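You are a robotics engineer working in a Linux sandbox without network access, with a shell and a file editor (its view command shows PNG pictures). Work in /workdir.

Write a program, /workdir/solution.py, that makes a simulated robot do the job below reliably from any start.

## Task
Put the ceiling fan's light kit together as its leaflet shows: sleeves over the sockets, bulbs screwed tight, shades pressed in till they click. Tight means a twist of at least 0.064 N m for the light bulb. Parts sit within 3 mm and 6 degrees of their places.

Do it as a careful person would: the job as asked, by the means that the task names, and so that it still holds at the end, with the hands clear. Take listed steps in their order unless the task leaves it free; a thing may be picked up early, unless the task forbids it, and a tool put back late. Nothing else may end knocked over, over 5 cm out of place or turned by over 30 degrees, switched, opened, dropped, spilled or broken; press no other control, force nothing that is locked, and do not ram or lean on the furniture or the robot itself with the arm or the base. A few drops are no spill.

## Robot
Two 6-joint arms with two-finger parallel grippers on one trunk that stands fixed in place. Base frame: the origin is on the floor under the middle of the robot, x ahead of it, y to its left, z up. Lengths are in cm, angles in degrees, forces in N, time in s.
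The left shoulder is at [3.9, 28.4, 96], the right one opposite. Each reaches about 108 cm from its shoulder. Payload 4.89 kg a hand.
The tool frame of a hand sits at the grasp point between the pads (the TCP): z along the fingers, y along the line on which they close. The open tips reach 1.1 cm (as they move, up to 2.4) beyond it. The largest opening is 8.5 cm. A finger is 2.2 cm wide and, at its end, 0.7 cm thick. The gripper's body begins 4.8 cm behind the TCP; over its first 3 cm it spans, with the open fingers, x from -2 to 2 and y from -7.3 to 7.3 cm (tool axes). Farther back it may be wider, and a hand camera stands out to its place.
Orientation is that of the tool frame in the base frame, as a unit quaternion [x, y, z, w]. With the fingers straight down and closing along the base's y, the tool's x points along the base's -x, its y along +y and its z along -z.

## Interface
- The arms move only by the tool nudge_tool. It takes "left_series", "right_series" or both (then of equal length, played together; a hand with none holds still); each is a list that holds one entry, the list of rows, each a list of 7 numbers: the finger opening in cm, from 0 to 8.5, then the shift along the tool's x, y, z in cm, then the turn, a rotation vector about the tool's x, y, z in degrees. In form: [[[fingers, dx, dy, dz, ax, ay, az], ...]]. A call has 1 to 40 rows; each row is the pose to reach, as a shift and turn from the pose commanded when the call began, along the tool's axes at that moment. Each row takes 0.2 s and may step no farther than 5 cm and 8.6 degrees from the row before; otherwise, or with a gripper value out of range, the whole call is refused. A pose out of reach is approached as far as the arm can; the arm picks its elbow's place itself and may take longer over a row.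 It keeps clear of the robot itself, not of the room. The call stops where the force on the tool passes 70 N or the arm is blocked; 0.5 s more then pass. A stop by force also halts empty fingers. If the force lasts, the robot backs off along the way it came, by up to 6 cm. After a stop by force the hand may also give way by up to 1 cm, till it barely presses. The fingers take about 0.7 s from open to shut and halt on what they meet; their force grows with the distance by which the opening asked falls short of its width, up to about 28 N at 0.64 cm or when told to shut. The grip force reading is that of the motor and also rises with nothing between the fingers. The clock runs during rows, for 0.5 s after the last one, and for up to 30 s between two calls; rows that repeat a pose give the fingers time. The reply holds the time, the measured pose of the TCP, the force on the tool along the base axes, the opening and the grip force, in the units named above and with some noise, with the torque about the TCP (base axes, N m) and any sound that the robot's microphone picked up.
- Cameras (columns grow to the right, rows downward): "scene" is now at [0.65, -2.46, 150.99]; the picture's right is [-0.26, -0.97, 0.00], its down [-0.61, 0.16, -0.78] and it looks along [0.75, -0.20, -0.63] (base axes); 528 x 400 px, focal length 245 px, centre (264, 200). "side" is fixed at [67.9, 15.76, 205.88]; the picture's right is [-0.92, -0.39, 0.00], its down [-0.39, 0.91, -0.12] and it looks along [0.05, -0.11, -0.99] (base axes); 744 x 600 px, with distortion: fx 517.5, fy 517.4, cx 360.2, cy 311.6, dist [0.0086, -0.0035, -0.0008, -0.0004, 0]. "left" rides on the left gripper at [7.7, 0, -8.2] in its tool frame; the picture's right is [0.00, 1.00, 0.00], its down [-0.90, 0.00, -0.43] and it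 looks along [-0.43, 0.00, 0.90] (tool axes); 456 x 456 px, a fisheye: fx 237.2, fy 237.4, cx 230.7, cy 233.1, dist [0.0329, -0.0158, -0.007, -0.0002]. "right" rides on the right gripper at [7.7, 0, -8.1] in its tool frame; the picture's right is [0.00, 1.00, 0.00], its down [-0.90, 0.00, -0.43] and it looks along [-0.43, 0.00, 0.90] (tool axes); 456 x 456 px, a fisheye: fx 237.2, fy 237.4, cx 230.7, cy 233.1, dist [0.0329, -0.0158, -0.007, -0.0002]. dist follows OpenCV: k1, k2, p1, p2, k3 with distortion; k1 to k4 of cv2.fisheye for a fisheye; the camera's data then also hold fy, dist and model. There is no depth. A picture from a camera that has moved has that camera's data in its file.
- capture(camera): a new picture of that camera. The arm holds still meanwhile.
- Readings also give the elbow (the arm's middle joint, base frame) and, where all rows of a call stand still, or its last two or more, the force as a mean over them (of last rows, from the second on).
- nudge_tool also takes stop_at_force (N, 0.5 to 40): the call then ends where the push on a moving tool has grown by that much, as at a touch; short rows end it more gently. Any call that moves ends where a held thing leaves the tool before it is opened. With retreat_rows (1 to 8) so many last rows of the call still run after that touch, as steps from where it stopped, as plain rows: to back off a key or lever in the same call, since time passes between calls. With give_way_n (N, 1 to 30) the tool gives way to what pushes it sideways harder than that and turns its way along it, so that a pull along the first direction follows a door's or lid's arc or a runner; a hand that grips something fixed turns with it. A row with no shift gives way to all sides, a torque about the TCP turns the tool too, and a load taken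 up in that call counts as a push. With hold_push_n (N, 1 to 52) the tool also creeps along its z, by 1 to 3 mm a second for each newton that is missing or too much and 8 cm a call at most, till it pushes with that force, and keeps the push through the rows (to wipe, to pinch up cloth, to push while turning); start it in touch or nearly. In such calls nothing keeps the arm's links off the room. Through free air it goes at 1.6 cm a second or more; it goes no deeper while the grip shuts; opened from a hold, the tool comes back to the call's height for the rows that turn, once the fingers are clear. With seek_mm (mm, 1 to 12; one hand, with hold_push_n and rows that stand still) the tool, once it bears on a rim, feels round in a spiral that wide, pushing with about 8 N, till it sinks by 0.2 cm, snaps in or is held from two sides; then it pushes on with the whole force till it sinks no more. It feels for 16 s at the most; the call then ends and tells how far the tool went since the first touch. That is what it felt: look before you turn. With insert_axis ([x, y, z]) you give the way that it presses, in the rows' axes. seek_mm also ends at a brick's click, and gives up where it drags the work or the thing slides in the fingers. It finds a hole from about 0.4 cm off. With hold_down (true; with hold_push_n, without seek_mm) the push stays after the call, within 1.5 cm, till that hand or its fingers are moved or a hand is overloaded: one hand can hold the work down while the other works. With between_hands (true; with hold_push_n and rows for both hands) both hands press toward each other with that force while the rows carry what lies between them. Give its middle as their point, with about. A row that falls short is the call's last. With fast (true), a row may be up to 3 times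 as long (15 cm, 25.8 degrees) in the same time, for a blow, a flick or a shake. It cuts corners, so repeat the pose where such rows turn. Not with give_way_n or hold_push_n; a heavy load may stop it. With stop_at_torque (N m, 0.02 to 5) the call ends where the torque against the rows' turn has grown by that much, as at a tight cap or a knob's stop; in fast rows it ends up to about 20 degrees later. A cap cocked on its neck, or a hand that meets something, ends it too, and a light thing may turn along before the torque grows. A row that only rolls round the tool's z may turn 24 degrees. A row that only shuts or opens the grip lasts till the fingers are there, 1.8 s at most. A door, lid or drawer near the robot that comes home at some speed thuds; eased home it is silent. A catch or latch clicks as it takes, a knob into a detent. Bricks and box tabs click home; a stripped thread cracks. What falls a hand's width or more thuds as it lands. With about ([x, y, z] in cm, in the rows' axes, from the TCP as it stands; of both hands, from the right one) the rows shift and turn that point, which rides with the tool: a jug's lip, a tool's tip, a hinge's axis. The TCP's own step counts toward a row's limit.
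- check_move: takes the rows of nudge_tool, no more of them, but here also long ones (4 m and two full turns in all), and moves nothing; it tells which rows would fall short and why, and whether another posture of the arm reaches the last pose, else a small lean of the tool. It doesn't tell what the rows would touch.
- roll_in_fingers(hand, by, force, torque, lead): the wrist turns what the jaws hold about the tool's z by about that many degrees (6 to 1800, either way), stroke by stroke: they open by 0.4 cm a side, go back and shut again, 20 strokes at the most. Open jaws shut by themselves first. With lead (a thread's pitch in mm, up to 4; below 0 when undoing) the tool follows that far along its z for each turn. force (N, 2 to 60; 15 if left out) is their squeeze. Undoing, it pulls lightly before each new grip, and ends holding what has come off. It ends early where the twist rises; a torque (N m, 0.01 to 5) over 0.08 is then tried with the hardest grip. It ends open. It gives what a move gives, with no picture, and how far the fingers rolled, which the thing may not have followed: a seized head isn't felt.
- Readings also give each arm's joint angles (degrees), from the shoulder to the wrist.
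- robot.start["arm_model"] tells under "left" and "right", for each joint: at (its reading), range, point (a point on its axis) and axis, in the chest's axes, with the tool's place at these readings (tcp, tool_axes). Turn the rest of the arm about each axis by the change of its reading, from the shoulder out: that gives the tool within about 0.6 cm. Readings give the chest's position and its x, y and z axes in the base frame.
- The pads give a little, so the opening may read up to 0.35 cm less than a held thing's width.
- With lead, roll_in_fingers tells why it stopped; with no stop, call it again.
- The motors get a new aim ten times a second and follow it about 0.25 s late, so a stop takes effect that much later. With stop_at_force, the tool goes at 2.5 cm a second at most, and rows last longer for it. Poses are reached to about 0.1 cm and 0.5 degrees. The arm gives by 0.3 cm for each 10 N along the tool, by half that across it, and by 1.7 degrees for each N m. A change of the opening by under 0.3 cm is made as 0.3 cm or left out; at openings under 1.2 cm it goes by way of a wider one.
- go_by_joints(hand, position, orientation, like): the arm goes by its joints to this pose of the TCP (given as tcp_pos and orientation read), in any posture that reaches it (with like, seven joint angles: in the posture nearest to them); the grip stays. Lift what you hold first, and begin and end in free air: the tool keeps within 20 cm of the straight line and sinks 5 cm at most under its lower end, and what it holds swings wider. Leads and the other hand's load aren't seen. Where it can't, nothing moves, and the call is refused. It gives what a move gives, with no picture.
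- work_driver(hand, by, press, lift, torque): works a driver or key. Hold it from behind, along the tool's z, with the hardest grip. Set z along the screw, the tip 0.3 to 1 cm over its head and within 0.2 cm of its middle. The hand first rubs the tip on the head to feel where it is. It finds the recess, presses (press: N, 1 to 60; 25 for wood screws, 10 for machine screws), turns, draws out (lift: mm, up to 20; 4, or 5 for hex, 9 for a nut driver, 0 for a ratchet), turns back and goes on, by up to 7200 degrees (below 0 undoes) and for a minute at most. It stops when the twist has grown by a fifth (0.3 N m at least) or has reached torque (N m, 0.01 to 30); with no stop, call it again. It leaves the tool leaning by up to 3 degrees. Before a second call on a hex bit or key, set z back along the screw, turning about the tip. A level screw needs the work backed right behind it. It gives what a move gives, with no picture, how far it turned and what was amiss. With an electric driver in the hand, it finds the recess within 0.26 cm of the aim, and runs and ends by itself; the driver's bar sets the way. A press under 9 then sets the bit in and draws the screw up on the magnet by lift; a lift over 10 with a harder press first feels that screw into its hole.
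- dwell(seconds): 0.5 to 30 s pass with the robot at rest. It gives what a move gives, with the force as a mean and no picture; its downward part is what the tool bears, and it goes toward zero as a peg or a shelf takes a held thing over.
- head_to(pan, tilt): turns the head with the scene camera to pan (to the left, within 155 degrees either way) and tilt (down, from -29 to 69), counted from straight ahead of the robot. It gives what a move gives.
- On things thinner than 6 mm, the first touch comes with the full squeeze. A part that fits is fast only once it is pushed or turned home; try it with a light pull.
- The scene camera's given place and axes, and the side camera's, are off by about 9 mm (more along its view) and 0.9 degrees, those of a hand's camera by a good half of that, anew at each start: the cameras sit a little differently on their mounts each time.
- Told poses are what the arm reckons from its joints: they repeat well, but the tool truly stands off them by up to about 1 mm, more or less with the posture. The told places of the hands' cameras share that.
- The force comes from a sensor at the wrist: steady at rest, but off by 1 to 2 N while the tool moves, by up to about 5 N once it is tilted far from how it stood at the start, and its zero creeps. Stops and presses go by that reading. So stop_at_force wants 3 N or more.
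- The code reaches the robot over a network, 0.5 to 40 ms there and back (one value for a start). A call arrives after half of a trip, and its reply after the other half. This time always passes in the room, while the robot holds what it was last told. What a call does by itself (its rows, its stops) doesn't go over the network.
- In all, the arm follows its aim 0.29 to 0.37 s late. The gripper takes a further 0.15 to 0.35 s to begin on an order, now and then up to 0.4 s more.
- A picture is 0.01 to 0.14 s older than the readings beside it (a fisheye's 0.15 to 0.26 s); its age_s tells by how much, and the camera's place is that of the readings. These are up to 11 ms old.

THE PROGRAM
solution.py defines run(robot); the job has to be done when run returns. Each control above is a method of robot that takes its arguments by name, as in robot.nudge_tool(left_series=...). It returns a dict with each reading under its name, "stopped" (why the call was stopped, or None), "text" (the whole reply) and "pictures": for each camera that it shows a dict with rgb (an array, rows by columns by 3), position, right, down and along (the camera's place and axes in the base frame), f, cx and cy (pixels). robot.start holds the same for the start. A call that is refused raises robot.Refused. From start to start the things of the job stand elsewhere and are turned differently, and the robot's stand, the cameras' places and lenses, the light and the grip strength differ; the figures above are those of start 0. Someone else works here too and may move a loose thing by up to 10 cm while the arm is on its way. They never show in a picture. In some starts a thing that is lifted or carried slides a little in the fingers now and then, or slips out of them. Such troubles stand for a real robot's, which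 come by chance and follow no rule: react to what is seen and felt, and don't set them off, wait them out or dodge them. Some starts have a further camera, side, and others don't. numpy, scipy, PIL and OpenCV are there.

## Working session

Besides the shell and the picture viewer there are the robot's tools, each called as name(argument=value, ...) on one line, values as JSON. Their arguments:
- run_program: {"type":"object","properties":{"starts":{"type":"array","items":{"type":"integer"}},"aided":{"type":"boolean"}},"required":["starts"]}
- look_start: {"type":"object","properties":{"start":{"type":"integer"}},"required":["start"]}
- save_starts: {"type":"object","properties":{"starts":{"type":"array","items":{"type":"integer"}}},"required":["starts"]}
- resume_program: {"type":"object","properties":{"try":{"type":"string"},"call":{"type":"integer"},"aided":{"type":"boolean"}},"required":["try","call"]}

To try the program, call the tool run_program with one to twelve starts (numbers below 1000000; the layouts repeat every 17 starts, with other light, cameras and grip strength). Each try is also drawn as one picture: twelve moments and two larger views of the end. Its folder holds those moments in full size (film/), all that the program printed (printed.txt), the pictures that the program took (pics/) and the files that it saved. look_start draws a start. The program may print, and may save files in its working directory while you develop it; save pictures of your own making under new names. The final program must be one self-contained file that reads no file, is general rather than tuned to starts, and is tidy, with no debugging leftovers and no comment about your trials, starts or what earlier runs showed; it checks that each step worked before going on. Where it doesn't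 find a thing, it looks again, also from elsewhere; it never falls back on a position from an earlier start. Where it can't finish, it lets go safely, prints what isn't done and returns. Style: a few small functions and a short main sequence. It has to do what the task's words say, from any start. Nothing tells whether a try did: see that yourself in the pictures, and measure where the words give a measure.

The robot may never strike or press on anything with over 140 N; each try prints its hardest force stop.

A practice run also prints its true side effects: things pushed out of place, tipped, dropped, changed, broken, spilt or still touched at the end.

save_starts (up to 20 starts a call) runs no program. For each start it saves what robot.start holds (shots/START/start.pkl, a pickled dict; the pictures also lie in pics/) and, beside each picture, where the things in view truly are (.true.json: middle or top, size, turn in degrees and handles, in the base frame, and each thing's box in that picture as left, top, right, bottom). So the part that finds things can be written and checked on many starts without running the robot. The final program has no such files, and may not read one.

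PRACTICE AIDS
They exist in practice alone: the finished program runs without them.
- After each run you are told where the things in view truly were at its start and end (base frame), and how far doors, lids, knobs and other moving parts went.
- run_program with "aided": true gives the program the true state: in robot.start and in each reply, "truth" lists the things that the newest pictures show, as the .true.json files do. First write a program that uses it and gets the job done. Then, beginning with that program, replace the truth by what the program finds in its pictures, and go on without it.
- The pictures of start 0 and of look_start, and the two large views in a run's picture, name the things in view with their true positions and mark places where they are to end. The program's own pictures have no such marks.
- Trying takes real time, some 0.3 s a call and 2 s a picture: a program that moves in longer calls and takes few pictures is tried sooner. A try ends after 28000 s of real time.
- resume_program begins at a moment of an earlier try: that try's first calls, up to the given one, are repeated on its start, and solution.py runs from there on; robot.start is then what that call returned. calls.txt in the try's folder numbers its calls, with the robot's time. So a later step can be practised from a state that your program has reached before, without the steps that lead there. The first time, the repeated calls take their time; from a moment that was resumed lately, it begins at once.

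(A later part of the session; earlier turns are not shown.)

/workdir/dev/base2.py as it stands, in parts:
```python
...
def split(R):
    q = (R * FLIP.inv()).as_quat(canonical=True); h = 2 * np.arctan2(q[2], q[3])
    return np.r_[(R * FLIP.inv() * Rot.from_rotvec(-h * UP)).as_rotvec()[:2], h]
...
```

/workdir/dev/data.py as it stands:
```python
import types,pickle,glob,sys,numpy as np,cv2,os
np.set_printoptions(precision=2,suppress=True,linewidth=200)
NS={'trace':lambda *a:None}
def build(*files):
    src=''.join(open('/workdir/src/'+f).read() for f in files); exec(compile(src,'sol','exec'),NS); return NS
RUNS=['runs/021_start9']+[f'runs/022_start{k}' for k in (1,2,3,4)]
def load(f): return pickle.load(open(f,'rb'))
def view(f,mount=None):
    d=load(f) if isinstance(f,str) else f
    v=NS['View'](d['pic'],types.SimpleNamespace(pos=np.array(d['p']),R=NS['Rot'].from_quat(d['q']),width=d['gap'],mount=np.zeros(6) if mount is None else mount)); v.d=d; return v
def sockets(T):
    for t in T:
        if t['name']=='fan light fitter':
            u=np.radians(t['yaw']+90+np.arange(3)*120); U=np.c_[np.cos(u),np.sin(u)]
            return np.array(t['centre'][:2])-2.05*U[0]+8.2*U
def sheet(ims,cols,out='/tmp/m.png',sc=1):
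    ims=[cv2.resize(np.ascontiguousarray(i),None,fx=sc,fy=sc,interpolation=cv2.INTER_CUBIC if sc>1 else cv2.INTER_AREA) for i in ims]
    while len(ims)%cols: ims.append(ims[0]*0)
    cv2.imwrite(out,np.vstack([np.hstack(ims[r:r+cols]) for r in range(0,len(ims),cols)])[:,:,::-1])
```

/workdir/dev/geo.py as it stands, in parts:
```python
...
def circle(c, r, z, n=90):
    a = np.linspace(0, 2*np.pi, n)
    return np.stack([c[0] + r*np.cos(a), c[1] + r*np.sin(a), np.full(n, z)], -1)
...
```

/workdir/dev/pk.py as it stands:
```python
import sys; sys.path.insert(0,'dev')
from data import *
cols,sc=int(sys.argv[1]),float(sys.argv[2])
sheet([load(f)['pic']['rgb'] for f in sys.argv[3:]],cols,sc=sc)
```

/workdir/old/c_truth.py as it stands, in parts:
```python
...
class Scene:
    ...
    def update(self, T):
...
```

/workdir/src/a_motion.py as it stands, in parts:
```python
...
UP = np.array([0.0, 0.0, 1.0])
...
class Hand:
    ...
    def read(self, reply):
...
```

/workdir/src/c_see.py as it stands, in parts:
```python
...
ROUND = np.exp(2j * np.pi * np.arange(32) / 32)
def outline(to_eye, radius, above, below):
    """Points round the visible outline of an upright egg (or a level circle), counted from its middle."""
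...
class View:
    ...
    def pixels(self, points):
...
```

View /tmp/m.png

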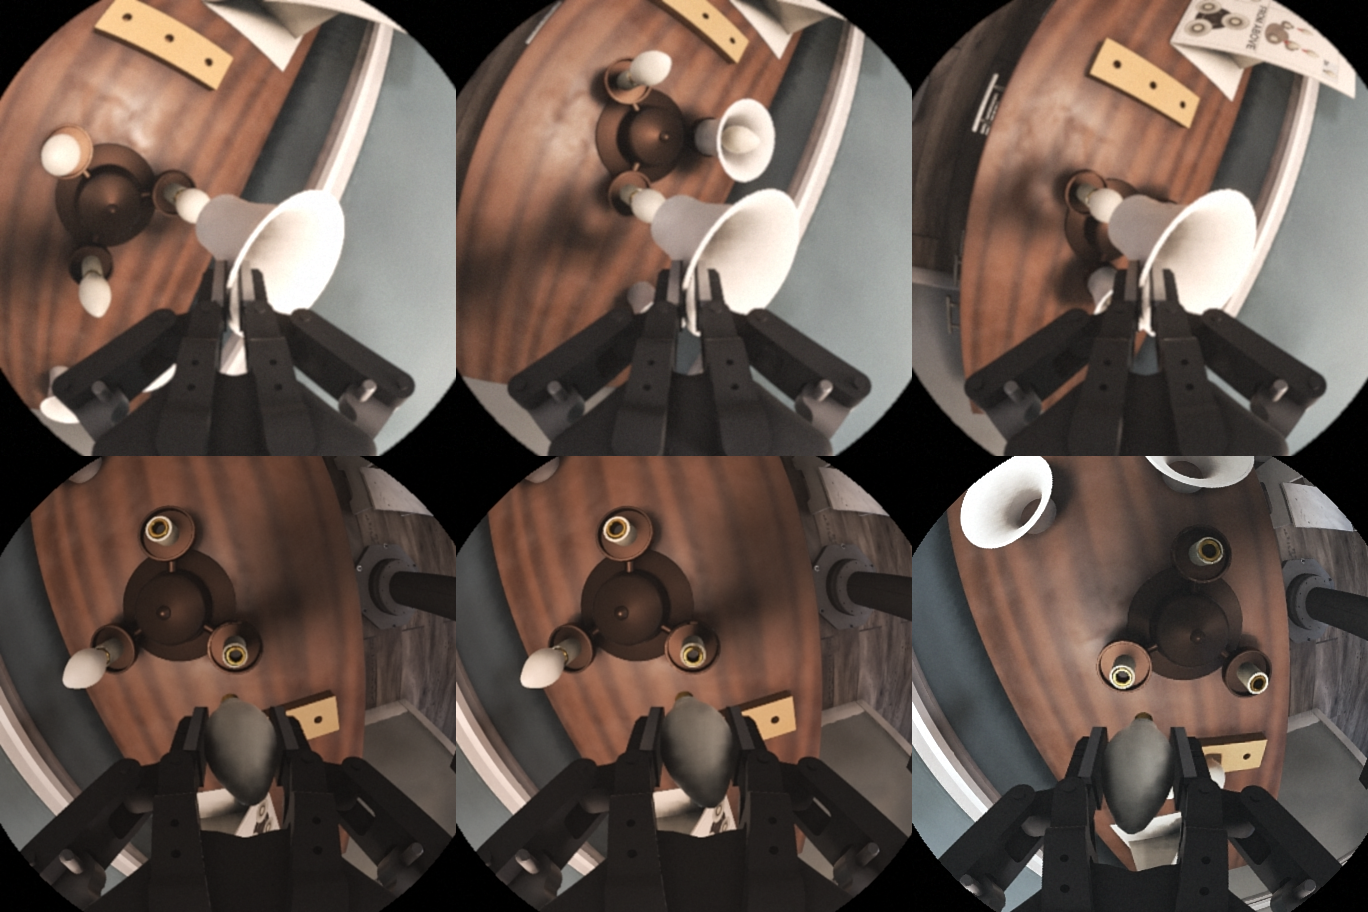

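```bash
cd /workdir && python3 - <<'E'
import re,glob
for r in sorted(glob.glob('runs/032_start*')):
    L=open(r+'/log.txt').read().split('\n'); out=[]; kind=''
    for i,l in enumerate(L):
        if l.startswith('>> chosen'): kind=l.split()[2]; out.append('| '+kind[:2])
        if l.startswith('>> lowered') and l.split()[3] not in('0.00','0.80'):
            m=re.findall(kind+r' \[[^\]]*\] (\d+)',L[i-1]); seek='seek' if 'lower' in L[i-4] else 'free'
            out.append(f"{l.split()[2]}{'' if 'sank' in l else '!' if 'None' in l else 'f'}/{m[-1] if m else '?'}")
    print(r[-2:],*out)
E
```

```text
35 | sl 4.06/0 | sl 4.00f/0 | sl 7.62!/0 4.01/0 | bu 7.07/0 | bu 7.08/0 | bu 7.06f/0 | sh 4.09f/0 | sh 4.10/1 | sh 4.14f/1
36 | sl 7.65!/0 4.08/0 | sl 4.04/0 | sl | sl 4.03/0 | bu 7.00/0 | bu 7.01/0 | bu 6.92/0 | sh 4.30/0 | sh 4.16f/1 | sh 4.17f/0
37 | sl 4.06/0 | sl 4.05/0 | sl | sl 3.95/0 | bu 7.01f/0 | bu 6.99!/0 | bu 6.99f/0 | sh 4.22f/0 | sh 4.31/0 | sh 4.13f/0
39 | sl 4.02/0 | sl 3.98/0 | sl | sl 4.08/1 | bu 7.04/0 | bu 7.03/0 | bu 7.03f/0 | sh 4.11/0 | sh 4.07f/1 | sh 4.18f/1
40 | sl 3.99/0 | sl 3.97/0 | sl 4.01/0 | bu 7.06/0 | bu 7.04f/0 | bu 7.08f/0 | sh 4.22f/1 | sh 4.25f/0 | sh 4.14f/1
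41 | sl 3.97/0 | sl 4.02/1 | sl 4.02/0 | bu 7.00f/0 | bu 7.05/0 | bu 7.04f/0 | sh 4.22f/0 | sh 4.23f/0 | sh | sh | sh | sh | sh | sh
42 | sl 7.59!/0 3.98/1 | sl 7.67!/0 4.05/0 | sl 3.98/0 | bu 6.99f/0 | bu 7.00/0 | bu 7.02f/0 | sh 4.24/1 | sh 4.17f/0 | sh 4.27f/1
43 | sl 3.95f/1 | sl 4.05f/0 | sl 4.02f/0 | bu 6.95f/0 | bu 7.05f/0 | bu 7.10f/0 | sh 4.07f/0 | sh 4.22f/0 | sh | sh 4.10f/1
44 | sl 4.09/1 | sl 3.97/1 | sl 6.04/0 | bu 7.02f/0 | bu 7.08!/0 | bu 6.13!/1 6.15!/1 6.09!/1 | bu 7.10/0 | sh 4.19/0 | sh 4.13/1 | sh 4.21f/1
45 | sl 4.78/1 | sl 3.99/0 | sl | sl 7.65!/0 7.64!/0 7.65!/0 | sl 4.02/0 | bu 7.03/0 | bu 7.39!/10 6.97!/9 | bu 7.00/0
46 | sl 4.07/1 | sl 3.73/0 | sl 7.55!/0 3.95f/0 | bu 7.04/0 | bu 7.04/0 | bu 7.05f/0 | sh 4.12f/0 | sh 4.09/1 | sh 4.24f/1
47 | sl 4.04f/0 | sl 4.04/0 | sl 4.02/0 | bu 7.01f/0 | bu 7.06f/0 | bu 7.02f/0 | sh 4.07f/0 | sh 4.08f/0 | sh 4.26!/1
```

```bash
cd /workdir && n=$(grep -n "chosen bulb 2" runs/032_start44/log.txt | head -1 | cut -d: -f1); sed -n "$((n+8)),$((n+32))p" runs/032_start44/log.txt | cut -c1-150; python3 - <<'E'
import sys; sys.path.insert(0,'dev')
from data import *
globals().update(build('a_motion.py','b_plan.py','c_see.py','d_scene.py'))
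ims=[]
for f in sorted(glob.glob('runs/032_start*/*put_on_put_on.pkl')+glob.glob('runs/025_start*/*put_on_put_on.pkl')):
    d=load(f)
    if 3<d['gap']<3.7:
        T=[t for t in d['truth'] if t['name']=='light bulb' and t['centre'][2]>101]
        R=Rot.from_quat(d['q']); g=d['p']+R.apply([0,0,.8])
        print(f[5:21], round(180-R.as_euler('ZYZ',degrees=True)[1]), d['gap'], [(R.inv().apply(t['centre']-g+[0,0,.2]),t['tilt']) for t in T])
        ims.append(d['pic']['rgb'][215:415,160:305])
sheet(ims,12,sc=0.85)
E
```

```text
319 t685 r fetch_and_put_on/take/go [86.16 4.04 91.48] zyz [ 29 170   0] F [-1.  -0.2  1.3] tw -0.02 w 5.0 
       t bulb [86.2, 4.3, 90.5] 0
320 t687 r take/grip/shift [86.16 4.04 91.51] zyz [ 29 170   0] F [-0.7 -0.1  1.4] tw -0.02 w 3.44 
       t bulb [86.3, 4.1, 90.6] 1
321 t688 r fetch_and_put_on/take/go [86.13 4.11 94.44] zyz [ 28 170   0] F [-0.6 -0.3 -0.1] tw 0.00 w 3.44 
       t bulb [86.3, 4.2, 93.5] 1
322 t690 r put_on/hover/go [82.42 1.93 106.88] zyz [ 28 170   0] F [-0.8 -0.1  0.3] tw -0.01 w 3.44 
323 t693 r put_on/hover/go [73.67 -15.44 106.77] zyz [ 76 170   1] F [-1.2  0.2 -0.3] tw -0.00 w 3.44 
324 picture 324_fetch_and_put_on_put_on
>> fitter [-1.18 -0.10 1.19] 0.75 3.00
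325 t695 r fetch_and_put_on/put_on/go [73.15 -15.82 104.57] zyz [ 73 170  -3] F [-0.8 -0.4  0.6] tw 0.00 w 3.44 
326 t698 r fetch_and_put_on/put_on/go [72.14 -16.60 99.50] zyz [ 75 170   0] F [-1.1  0.1  1.1] tw 0.00 w 3.44 
       t bulb [72.2, -16.4, 98.5] 1
327 t702 r put_on/lower/shift [72.15 -16.60 96.82] zyz [ 75 170   0] F [-1.4 -0.2  0.5] tw -0.01 w 3.44 
       t bulb [72.2, -16.4, 95.9] 1
>> lowered 6.13 6.90 None
328 t704 r put_on/hover/go [72.13 -16.63 106.79] zyz [ 75 170   0] F [-1.1  0.1  0. ] tw 0.02 w 3.44 
329 t705 r put_on/hover/go [72.13 -16.63 106.78] zyz [ 75 170   0] F [-0.9  0.1 -0.1] tw 0.01 w 3.44 
330 picture 330_fetch_and_put_on_put_on
>> fitter [-1.04 -0.30 1.11] 0.83 3.00
331 t708 r fetch_and_put_on/put_on/go [71.64 -17.00 104.68] zyz [ 75 170   0] F [-1.3  0.   0.5] tw 0.00 w 3.44 
332 t711 r fetch_and_put_on/put_on/go [70.79 -18.11 99.42] zyz [ 76 170   1] F [-0.9  0.3  0.4] tw -0.02 w 3.44 
       t bulb [70.8, -17.9, 98.5] 1
333 t714 r put_on/lower/shift [70.80 -18.09 96.84] zyz [ 76 170   1] F [-1.   0.2  0.4] tw 0.01 w 3.44 
       t bulb [70.8, -17.9, 95.9] 1
025_start17/121_ 0 3.44 [(array([ 0.07, -0.1 , -0.11]), 2)]
025_start17/197_ 0 3.44 [(array([-0.  , -0.08, -0.06]), 1)]
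025_start17/273_ 5 3.44 [(array([ 0.01, -0.1 , -0.06]), 1)]
025_start4/095_f 5 3.44 [(array([ 0.03, -0.04, -0.1 ]), 1)]
025_start4/172_f 0 3.44 [(array([ 0.02,  0.  , -0.02]), 0)]
025_start4/249_f 15 3.44 [(array([-0.01, -0.01, -0.05]), 1)]
032_start35/106_ 5 3.44 [(array([-0.22, -0.  ,  0.13]), 0)]
032_start35/205_ 5 3.44 [(array([-0.12,  0.02,  0.04]), 0)]
032_start35/296_ 15 3.4 [(array([-0.19, -0.02,  0.11]), 1)]
032_start36/125_ 10 3.43 [(array([-0.02,  0.01, -0.  ]), 2)]
032_start36/222_ 0 3.43 [(array([-0.04,  0.02, -0.03]), 0)]
032_start36/317_ 0 3.43 [(array([-0.17,  0.05, -0.12]), 1)]
032_start37/118_ 15 3.43 [(array([-0.02,  0.01, -0.02]), 0)]
032_start37/209_ 0 3.43 [(array([-0.09, -0.02, -0.04]), 0)]
032_start37/302_ 10 3.43 [(array([ 0.04,  0.01, -0.07]), 0)]
032_start39/118_ 10 3.44 [(array([-0.16, -0.06, -0.01]), 0)]
032_start39/213_ 0 3.44 [(array([-0.25, -0.04, -0.11]), 0)]
032_start39/305_ 5 3.44 [(array([-0.16,  0.  , -0.05]), 0)]
032_start40/095_ 5 3.45 [(array([0.13, 0.02, 0.05]), 0)]
032_start40/187_ 0 3.45 [(array([-0.03, -0.01,  0.05]), 0)]
032_start40/277_ 5 3.45 [(array([0.03, 0.06, 0.13]), 2)]
032_start41/095_ 15 3.44 [(array([-0.06, -0.02, -0.07]), 1)]
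032_start41/466_ 10 3.44 [(array([ 0.02, -0.01, -0.01]), 0)]
032_start41/568_ 25 3.44 [(array([ 0.02,  0.02, -0.06]), 1)]
032_start42/114_ 0 3.43 [(array([ 0.13, -0.06, -0.1 ]), 1)]
032_start42/204_ 0 3.43 [(array([-0.04, -0.06, -0.09]), 0)]
032_start42/301_ 15 3.4 [(array([0.07, 0.02, 0.02]), 1)]
032_start43/092_ 20 3.44 [(array([-0.14,  0.  , -0.14]), 1)]
032_start43/276_ 0 3.44 [(array([-0.12,  0.03, -0.02]), 0)]
032_start43/365_ 5 3.33 [(array([-0.03, -0.06, -0.05]), 1)]
032_start44/095_ 10 3.44 [(array([-0.01,  0.03, -0.06]), 1)]
032_start44/234_ 1 3.44 [(array([ 0.03, -0.01,  0.  ]), 1)]
032_start44/324_ 10 3.44 [(array([-0.01,  0.01, -0.02]), 1)]
032_start44/330_ 10 3.44 [(array([-0.12, -0.01, -0.09]), 1)]
032_start44/336_ 10 3.44 [(array([-0.08, -0.05, -0.04]), 1)]
032_start44/372_ 10 3.44 [(array([ 0.03,  0.01, -0.01]), 0)]
032_start45/169_ 20 3.44 [(array([ 0.05, -0.04, -0.04]), 1)]
032_start45/400_ 0 3.44 [(array([ 0.04,  0.01, -0.11]), 7)]
032_start45/407_ 0 3.4 [(array([ 0.03, -0.08, -0.14]), 9)]
032_start45/443_ 15 3.4 [(array([ 0.1 ,  0.  , -0.06]), 0)]
032_start46/101_ 0 3.44 [(array([-0.19,  0.03,  0.05]), 4)]
032_start46/194_ 0 3.44 [(array([-0.16,  0.05,  0.05]), 1)]
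032_start46/286_ 10 3.44 [(array([0.01, 0.06, 0.02]), 0)]
032_start47/094_ 20 3.43 [(array([-0.12, -0.  ,  0.08]), 0)]
032_start47/267_ 10 3.43 [(array([-0.16,  0.03,  0.04]), 0)]
032_start47/362_ 5 3.43 [(array([-0.24,  0.01, -0.03]), 0)]<sys>:0: UserWarning: Gimbal lock detected. Setting third angle to zero since it is not possible to uniquely determine all angles.
```

View /tmp/m.png

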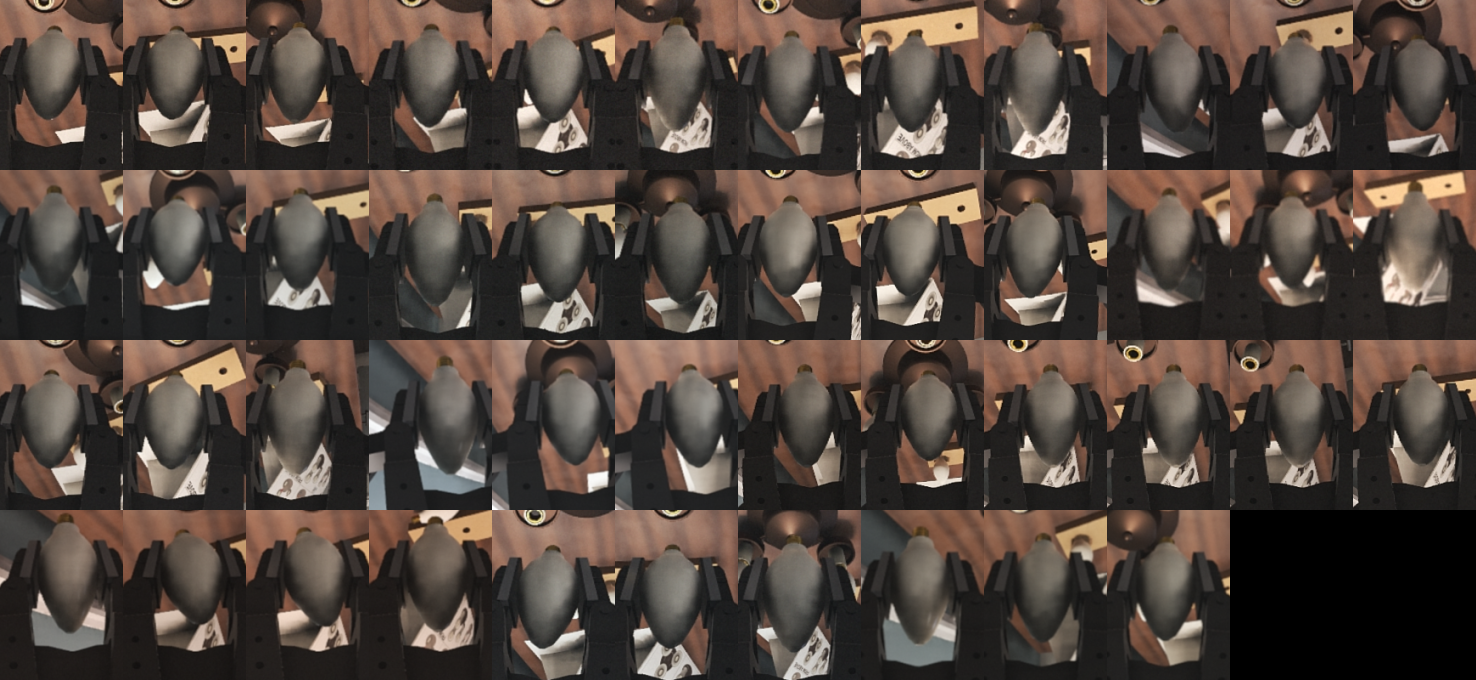

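```bash
cd /workdir && grep -n ">> \(fitter\|on socket\|chosen\|screw\|survey\|TIGHT\)" runs/032_start44/log.txt | cut -c1-120 | sed -n 13,36p; n=$(grep -n "chosen bulb 2" runs/032_start44/log.txt | head -1 | cut -d: -f1); sed -n "$((n-14)),$((n))p" runs/032_start44/log.txt | cut -c1-150; python3 dev/pk.py 3 1 runs/032_start44/314_* runs/032_start44/324_* runs/032_start44/330_*
```

```text
150:>> chosen bulb 0 1.30 10 [73.32 5.61]
167:>> fitter [0.04 0.06 -0.02] 2.05 3.00
183:>> on socket 2 [0.08 -0.15] 0.88
184:>> screw 10 76.25 120
415:>> TIGHT 1121.85 0.20
423:>> fitter [0.05 0.03 -0.24] 2.38 3.00
424:>> on socket 2 [-0.02 -0.07] 0.84
425:>> chosen bulb 1 1.30 0 [79.77 4.85]
442:>> fitter [-1.41 0.14 1.43] 0.56 1.84
460:>> on socket 2 [0.08 -0.39] 0.79
461:>> screw 0 75.00 120
592:>> TIGHT 1079.14 0.27
600:>> fitter [-1.17 -0.55 1.21] 0.81 3.00
601:>> on socket 2 [0.00 0.00] 0.72
602:>> chosen bulb 2 1.30 10 [86.21 4.12]
619:>> fitter [-1.18 -0.10 1.19] 0.75 3.00
629:>> fitter [-1.04 -0.30 1.11] 0.83 3.00
639:>> fitter [-0.26 -0.11 0.28] 0.89 3.00
675:>> survey 1.69 [[91.60 -17.19] [81.60 -27.19] [78.10 -13.44]]
681:>> chosen bulb 2 1.30 10 [86.16 4.07]
698:>> fitter [0.03 0.06 0.01] 2.14 3.00
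716:>> on socket 2 [-0.25 -0.04] 0.75
717:>> screw 0 75.00 120
856:>> TIGHT 1095.19 0.28
308 t668 r screw_bulb/grip/shift [81.66 -26.95 96.91] zyz [-176  180  109] F [-0.4  0.4  0. ] tw -0.01 w 3.44 
       sleeve [81.7, -26.9, 91.5] 0 t bulb [81.6, -26.9, 96.0] 0
309 t669 r screw_bulb/creep/shift [81.66 -26.95 96.91] zyz [-176  180  109] F [-0.8  0.  -0.1] tw -0.28 w 3.44 
       sleeve [81.7, -26.9, 91.5] 0 t bulb [81.6, -26.9, 96.0] 0
>> TIGHT 1079.14 0.27
310 t670 r let_go/grip/shift [81.66 -26.95 96.91] zyz [-177  180  109] F [-0.5  0.4  0. ] tw -0.02 w 5.0 
       sleeve [81.7, -26.9, 91.5] 0 t bulb [81.6, -26.9, 96.0] 0
311 t672 r screw_bulb/let_go/go [81.62 -26.95 100.87] zyz [-177  180  109] F [ 0.1  0.2 -0.4] tw 0.02 w 5.0 
       sleeve [81.7, -26.9, 91.5] 0 t bulb [81.6, -26.9, 96.0] 0
312 t674 r look_down_at/hover/go [81.62 -26.93 106.89] zyz [-177  180  109] F [-0.3  0.2 -0.3] tw 0.01 w 5.0 
313 t675 r look_down_at/hover/go [81.61 -26.58 106.77] zyz [-177  180  109] F [ 0.1 -0.3 -0.1] tw 0.02 w 5.0 
314 picture 314_inspect_look_down_at
>> fitter [-1.17 -0.55 1.21] 0.81 3.00
>> on socket 2 [0.00 0.00] 0.72
>> chosen bulb 2 1.30 10 [86.21 4.12]
```

View /tmp/m.png

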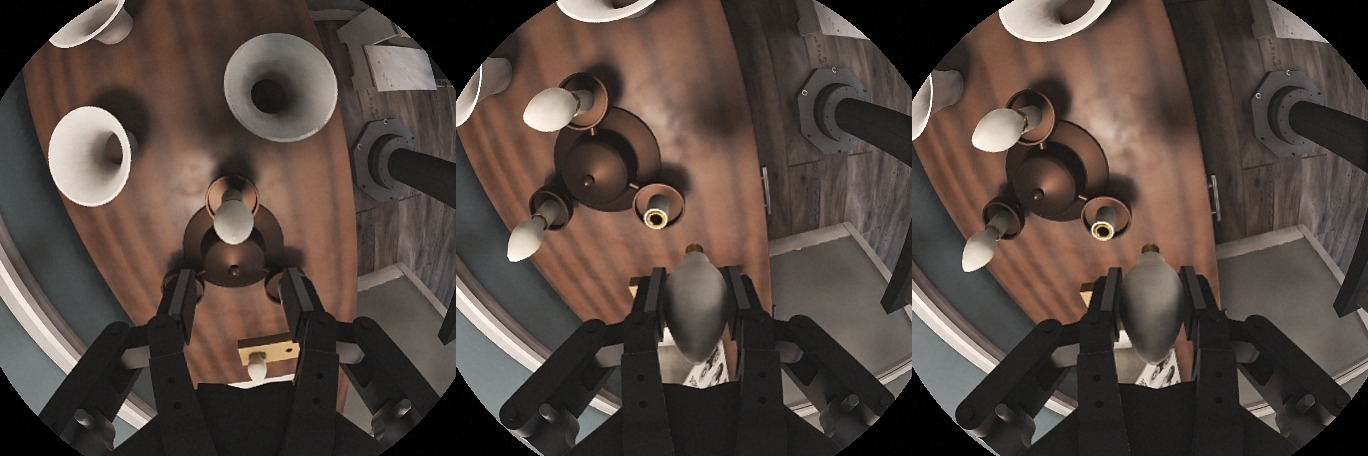

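```bash
cd /workdir && cat > dev/b1.py <<'E'
import sys; sys.path.insert(0,'dev')
from data import *
globals().update(build('a_motion.py','b_plan.py','c_see.py','d_scene.py'))
ims=[]
for f in ['runs/032_start45/400','runs/032_start45/169','runs/032_start46/194','runs/032_start41/568','runs/032_start44/234']:
    d=load(glob.glob(f+'_*')[0]); v=view(d,d['mount']); R=Rot.from_quat(d['q']); g=d['p']+R.apply([0,0,.8])
    im=(255*(d['pic']['rgb']/255)**0.6).astype(np.uint8); k=4; x0,y0=170,215
    im=cv2.resize(im[y0:y0+190,x0:x0+125],None,fx=k,fy=k,interpolation=cv2.INTER_CUBIC)
    P=g+outline(v.eye-g,1.69,3.7,2.6)
    for p in v.pixels(P): cv2.circle(im,tuple(((p-[x0,y0]+.5)*k).astype(int)),2,(0,255,0),-1)
    for h in (-4.1,-3.5,-3,-2.5):
        for p in v.pixels(g+h*UP+0.55*np.c_[ROUND.real,ROUND.imag,0*ROUND.real][::2]): cv2.circle(im,tuple(((p-[x0,y0]+.5)*k).astype(int)),1,(255,0,0),-1)
    ims.append(im)
sheet(ims,5,sc=0.7)
E
python3 dev/b1.py; n=$(grep -n "screw" runs/032_start41/log.txt | grep ">>" | head -1 | cut -d: -f1); sed -n "$n,+900p" runs/032_start41/log.txt | grep -v "^   " | grep -A3 "stroke" | cut -c1-125 | sed -n 1,50p
```

```text
108 t223 r screw_bulb/stroke/shift [93.08 -11.12 97.48] zyz [  1 160   0] F [-0.1 -0.5  1.3] tw 0.01 w 3.44  the torque grew 
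109 t224 r screw_bulb/creep/shift [93.08 -11.12 97.48] zyz [  1 160   0] F [ 0.1 -0.2  0.9] tw 0.00 w 3.44 
110 t226 r screw_bulb/creep/shift [93.08 -11.11 97.48] zyz [  0 160   0] F [ 0.1 -0.1  1.1] tw 0.00 w 3.44 
111 t227 r screw_bulb/creep/shift [93.08 -11.11 97.48] zyz [  0 160   0] F [0.2 0.2 1. ] tw -0.02 w 3.44 
--
142 t266 r screw_bulb/stroke/shift [93.05 -11.07 97.49] zyz [  3 160  -1] F [0.2 0.5 2.3] tw 0.01 w 3.44  the torque grew by 
143 t267 r screw_bulb/creep/shift [93.05 -11.06 97.49] zyz [  3 160  -1] F [0.7 0.5 1.7] tw -0.00 w 3.44 
144 t268 r screw_bulb/creep/shift [93.05 -11.06 97.49] zyz [  2 160  -1] F [ 0.7 -0.2  1.6] tw -0.00 w 3.44 
145 t269 r screw_bulb/creep/shift [93.05 -11.05 97.49] zyz [  1 160  -1] F [ 1.1 -0.2  1.3] tw 0.01 w 3.44 
--
176 t308 r screw_bulb/stroke/shift [93.05 -10.84 97.48] zyz [-17 160  -1] F [1.6 0.8 1.4] tw 0.01 w 3.44  the torque grew by 
177 t310 r screw_bulb/creep/shift [93.06 -10.84 97.48] zyz [-17 160  -1] F [1.  0.4 0.4] tw -0.02 w 3.44 
178 t311 r screw_bulb/creep/shift [93.06 -10.83 97.48] zyz [-18 160  -1] F [0.7 0.1 0. ] tw -0.03 w 3.44 
179 t312 r screw_bulb/creep/shift [93.06 -10.83 97.48] zyz [-18 160  -1] F [ 0.7 -0.1 -0.4] tw -0.01 w 3.44 
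--
210 t352 r screw_bulb/stroke/shift [93.06 -10.69 97.49] zyz [-36 160  -2] F [1.2 0.6 1.9] tw 0.01 w 3.44  the torque grew by 
211 t353 r screw_bulb/creep/shift [93.06 -10.69 97.49] zyz [-37 160  -2] F [ 0.6 -0.4  1.8] tw -0.02 w 3.44 
212 t354 r screw_bulb/creep/shift [93.06 -10.69 97.49] zyz [-37 160  -2] F [ 0.6 -0.2  1.3] tw -0.02 w 3.44 
213 t356 r screw_bulb/creep/shift [93.07 -10.68 97.49] zyz [-37 160  -2] F [ 0.4 -0.3  1.1] tw -0.04 w 3.44 
--
244 t397 r screw_bulb/stroke/shift [92.64 -10.97 97.32] zyz [-35 159   0] F [-1.7 -3.2  1. ] tw 0.00 w 3.4 
245 t399 r screw_bulb/grip/shift [92.64 -10.91 97.32] zyz [-34 160   0] F [ 1.2 -0.2  2. ] tw -0.00 w 5.04 
246 t402 r install/screw_bulb/shift [92.75 -11.35 97.27] zyz [ 73 159   0] F [-0.4  2.  -0.4] tw 0.04 w 5.04 
247 t404 r screw_bulb/grip/shift [92.72 -11.32 97.30] zyz [ 74 159   1] F [-4.7  1.5 -0.2] tw 0.04 w 3.44 
248 t408 r screw_bulb/stroke/shift [92.64 -10.92 97.21] zyz [-35 159   1] F [ 0.1 -0.6  1. ] tw -0.03 w 3.44  the torque grew
249 t409 r screw_bulb/creep/shift [92.64 -10.92 97.21] zyz [-35 159   0] F [ 0.1 -0.5  0.6] tw -0.03 w 3.44 
250 t410 r screw_bulb/creep/shift [92.64 -10.92 97.21] zyz [-35 159   1] F [ 0.2 -0.2  0.8] tw -0.02 w 3.44 
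251 t411 r screw_bulb/creep/shift [92.64 -10.92 97.21] zyz [-36 159   1] F [-0.1 -0.3  0.7] tw -0.01 w 3.44 
--
282 t452 r screw_bulb/stroke/shift [92.62 -11.08 97.20] zyz [ -9 159   1] F [ 0.6 -0.5  1.2] tw 0.02 w 3.44  the torque grew 
283 t453 r screw_bulb/creep/shift [92.62 -11.08 97.20] zyz [ -9 159   1] F [0.8 0.1 0.7] tw -0.03 w 3.44 
284 t454 r screw_bulb/creep/shift [92.62 -11.08 97.20] zyz [-10 159   1] F [-0.2  0.2  0.8] tw -0.04 w 3.44 
285 t455 r screw_bulb/creep/shift [92.62 -11.08 97.20] zyz [-11 159   1] F [-0.1  0.4  0.6] tw -0.03 w 3.44 
--
316 t502 r screw_bulb/stroke/shift [92.58 -11.13 97.19] zyz [ -2 159   1] F [ 0.9 -0.5  0.3] tw 0.02 w 3.44 
317 t503 r screw_bulb/grip/shift [92.58 -11.12 97.19] zyz [ -2 159   1] F [ 1.1 -0.2  0.1] tw 0.03 w 4.97 
318 t506 r install/screw_bulb/shift [92.73 -11.42 97.16] zyz [ 74 159   1] F [-0.2  1.7 -1.3] tw 0.02 w 4.97 
319 t508 r screw_bulb/grip/shift [92.81 -11.42 97.17] zyz [ 73 159   1] F [ 0.   0.5 -0.6] tw 0.03 w 3.44 
320 t516 r screw_bulb/stroke/shift [92.61 -11.21 97.14] zyz [ 15 159   1] F [ 0.6 -0.8  0. ] tw 0.04 w 3.44  the torque grew 
321 t517 r screw_bulb/creep/shift [92.61 -11.21 97.14] zyz [ 15 159   1] F [ 0.4 -0.6  0.1] tw 0.01 w 3.44 
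322 t518 r screw_bulb/creep/shift [92.61 -11.21 97.14] zyz [ 14 159   1] F [ 0.2 -0.8  0.3] tw 0.02 w 3.44 
323 t519 r screw_bulb/creep/shift [92.60 -11.20 97.14] zyz [ 14 159   1] F [-0.1 -0.7 -0.1] tw 0.01 w 3.44 
--
354 t559 r screw_bulb/stroke/shift [92.72 -11.36 97.15] zyz [ 54 159   1] F [ 0.2  1.7 -0.6] tw 0.05 w 3.44  the torque grew 
355 t560 r screw_bulb/creep/shift [92.71 -11.36 97.15] zyz [ 53 159   1] F [ 0.2  1.9 -0.4] tw 0.02 w 3.44 
356 t561 r screw_bulb/creep/shift [92.71 -11.36 97.15] zyz [ 53 159   1] F [-0.5  1.6  0. ] tw -0.00 w 3.44 
357 t562 r screw_bulb/creep/shift [92.71 -11.35 97.15] zyz [ 52 159   1] F [-0.8  1.5  0. ] tw -0.00 w 3.44 
--
388 t600 r screw_bulb/stroke/shift [92.69 -11.37 97.09] zyz [ 49 159   1] F [-0.5  0.5 -0.1] tw 0.07 w 3.44  the torque grew 
389 t602 r screw_bulb/creep/shift [92.69 -11.37 97.09] zyz [ 48 159   1] F [-0.7  0.6  0.2] tw 0.04 w 3.44 
```

View /tmp/m.png

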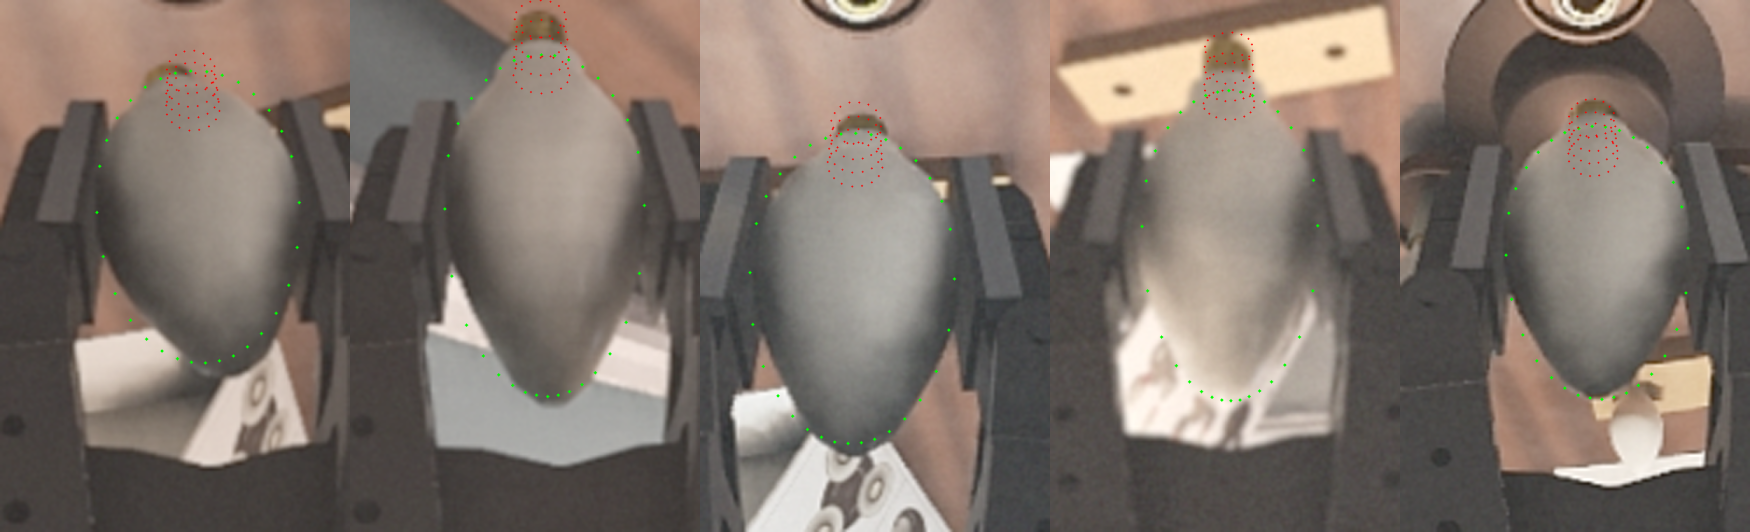

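```bash
cd /workdir && ls && wc -l src/*.py && cat build.sh && cat src/a_motion.py
```

```text
__pycache__
build.sh
dev
old
pics
runs
shots
solution.py
src
start0
summ.py
   90 src/a_motion.py
   61 src/b_plan.py
  161 src/c_see.py
  154 src/d_scene.py
  377 src/e_job.py
   32 src/z_debug.py
  875 total
cd /workdir; cat src/{a_motion,b_plan,c_see,d_scene,e_job,z_debug}.py "$@" > solution.py; python3 -m pyflakes solution.py 2>/dev/null; python3 -m py_compile solution.py
"""Assemble the ceiling fan's light kit: three sleeves, three bulbs, three shades.

Lengths are in cm and angles in degrees. Heights of parts count from the dresser's top.
"""
from itertools import product
from typing import NamedTuple

import cv2
import numpy as np
from scipy.ndimage import maximum_filter
from scipy.optimize import least_squares
from scipy.spatial.transform import Rotation as Rot

UP = np.array([0.0, 0.0, 1.0])
FINGERS_DOWN = Rot.from_quat([0, 1, 0, 0])


class Setback(Exception):
    """A step did not work; the scene has to be looked at again."""


# ---------------------------------------------------------------- moving a hand

def unit(v):
    return v / np.linalg.norm(v, axis=-1, keepdims=True)


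def tool(azimuth, tilt, roll=0):
    """Fingers down, swung by tilt towards azimuth. Without roll they close along a level line."""
    return Rot.from_euler('ZYZ', np.stack(np.broadcast_arrays(azimuth, 180 - tilt, roll), -1), degrees=True)


def swing_twist(R):
    turn = R * FINGERS_DOWN.inv()
    twist = 2 * np.arctan2(*turn.as_quat(canonical=True)[2:])
    return (turn * Rot.from_rotvec(-twist * UP)).as_rotvec() + twist * UP


def from_swing_twist(s):
    return Rot.from_rotvec(s * (1 - UP)) * Rot.from_rotvec(s * UP) * FINGERS_DOWN


class Hand:
    def __init__(self, robot, side):
        self.robot, self.side, self.sounds, self.mount = robot, side, [], np.zeros(6)
        self.base = np.array(robot.start['arm_model'][side]['point'][0]) + robot.start['chest position']
        self.read(robot.start)
        self.gap, self.load = min(self.width, 8.5), None

    def read(self, reply):
        self.pos = np.array(reply[self.side + '_tcp_pos'])
        self.R = Rot.from_quat(reply[self.side + '_orientation'])
        self.force = np.array(reply[self.side + '_ft_force'])
        self.twist = self.R.inv().apply(reply[self.side + '_wrist_torque'])[2]
        self.width = reply[self.side + '_finger_gap']
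        self.sounds += [line for line in reply.get('text', '').splitlines() if line.startswith('heard')]
        return reply.get('stopped') or ''

    def play(self, shifts, turns, **options):
        rows = np.c_[np.full(len(shifts), self.gap), shifts, turns].round(3).tolist()
        try:
            return self.read(self.robot.nudge_tool(**{self.side + '_series': [rows]}, **options))
        except self.robot.Refused as why:
            raise Setback(f'a move was refused: {why}') from why

    def go(self, pos, R=None, step=3.5, **options):
        """Move through free air to a pose. Turns keep the camera away from the wrist's end stop."""
        R = self.R if R is None else R
        start, change = swing_twist(self.R), swing_twist(R) - swing_twist(self.R)
        n = int(max(np.linalg.norm(pos - self.pos) / step, np.degrees(np.linalg.norm(change)) / 7)) + 1
        t = np.r_[np.arange(1, n + 1) / n, 1, 1][:40, None]
        turns = (self.R.inv() * from_swing_twist(start + t * change)).as_rotvec(degrees=True)
        stopped = self.play(self.R.inv().apply(t * (pos - self.pos)), turns, **options)
        if 'left the tool' in stopped and not self.load or n > 39 and not stopped:
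            return self.go(pos, R, step, **options)
        if stopped or np.linalg.norm(pos - self.pos) > 0.5:
            raise Setback(f'the {self.side} hand did not get there: {stopped}')

    def shift(self, by=0 * UP, turn=0, rows=1, rest=1, **options):
        """Shift from the commanded pose and turn about the vertical. Returns why it stopped, if it did."""
        t = np.r_[np.arange(1, rows + 1) / rows, np.ones(rest)][:, None]
        return self.play(t * self.R.inv().apply(by), t * self.R.inv().apply(turn * UP), **options)

    def look(self):
        return View(self.robot.capture(camera=self.side)['pictures'][self.side], self)

    def grip(self, gap):
        self.gap = gap
        self.shift()
```

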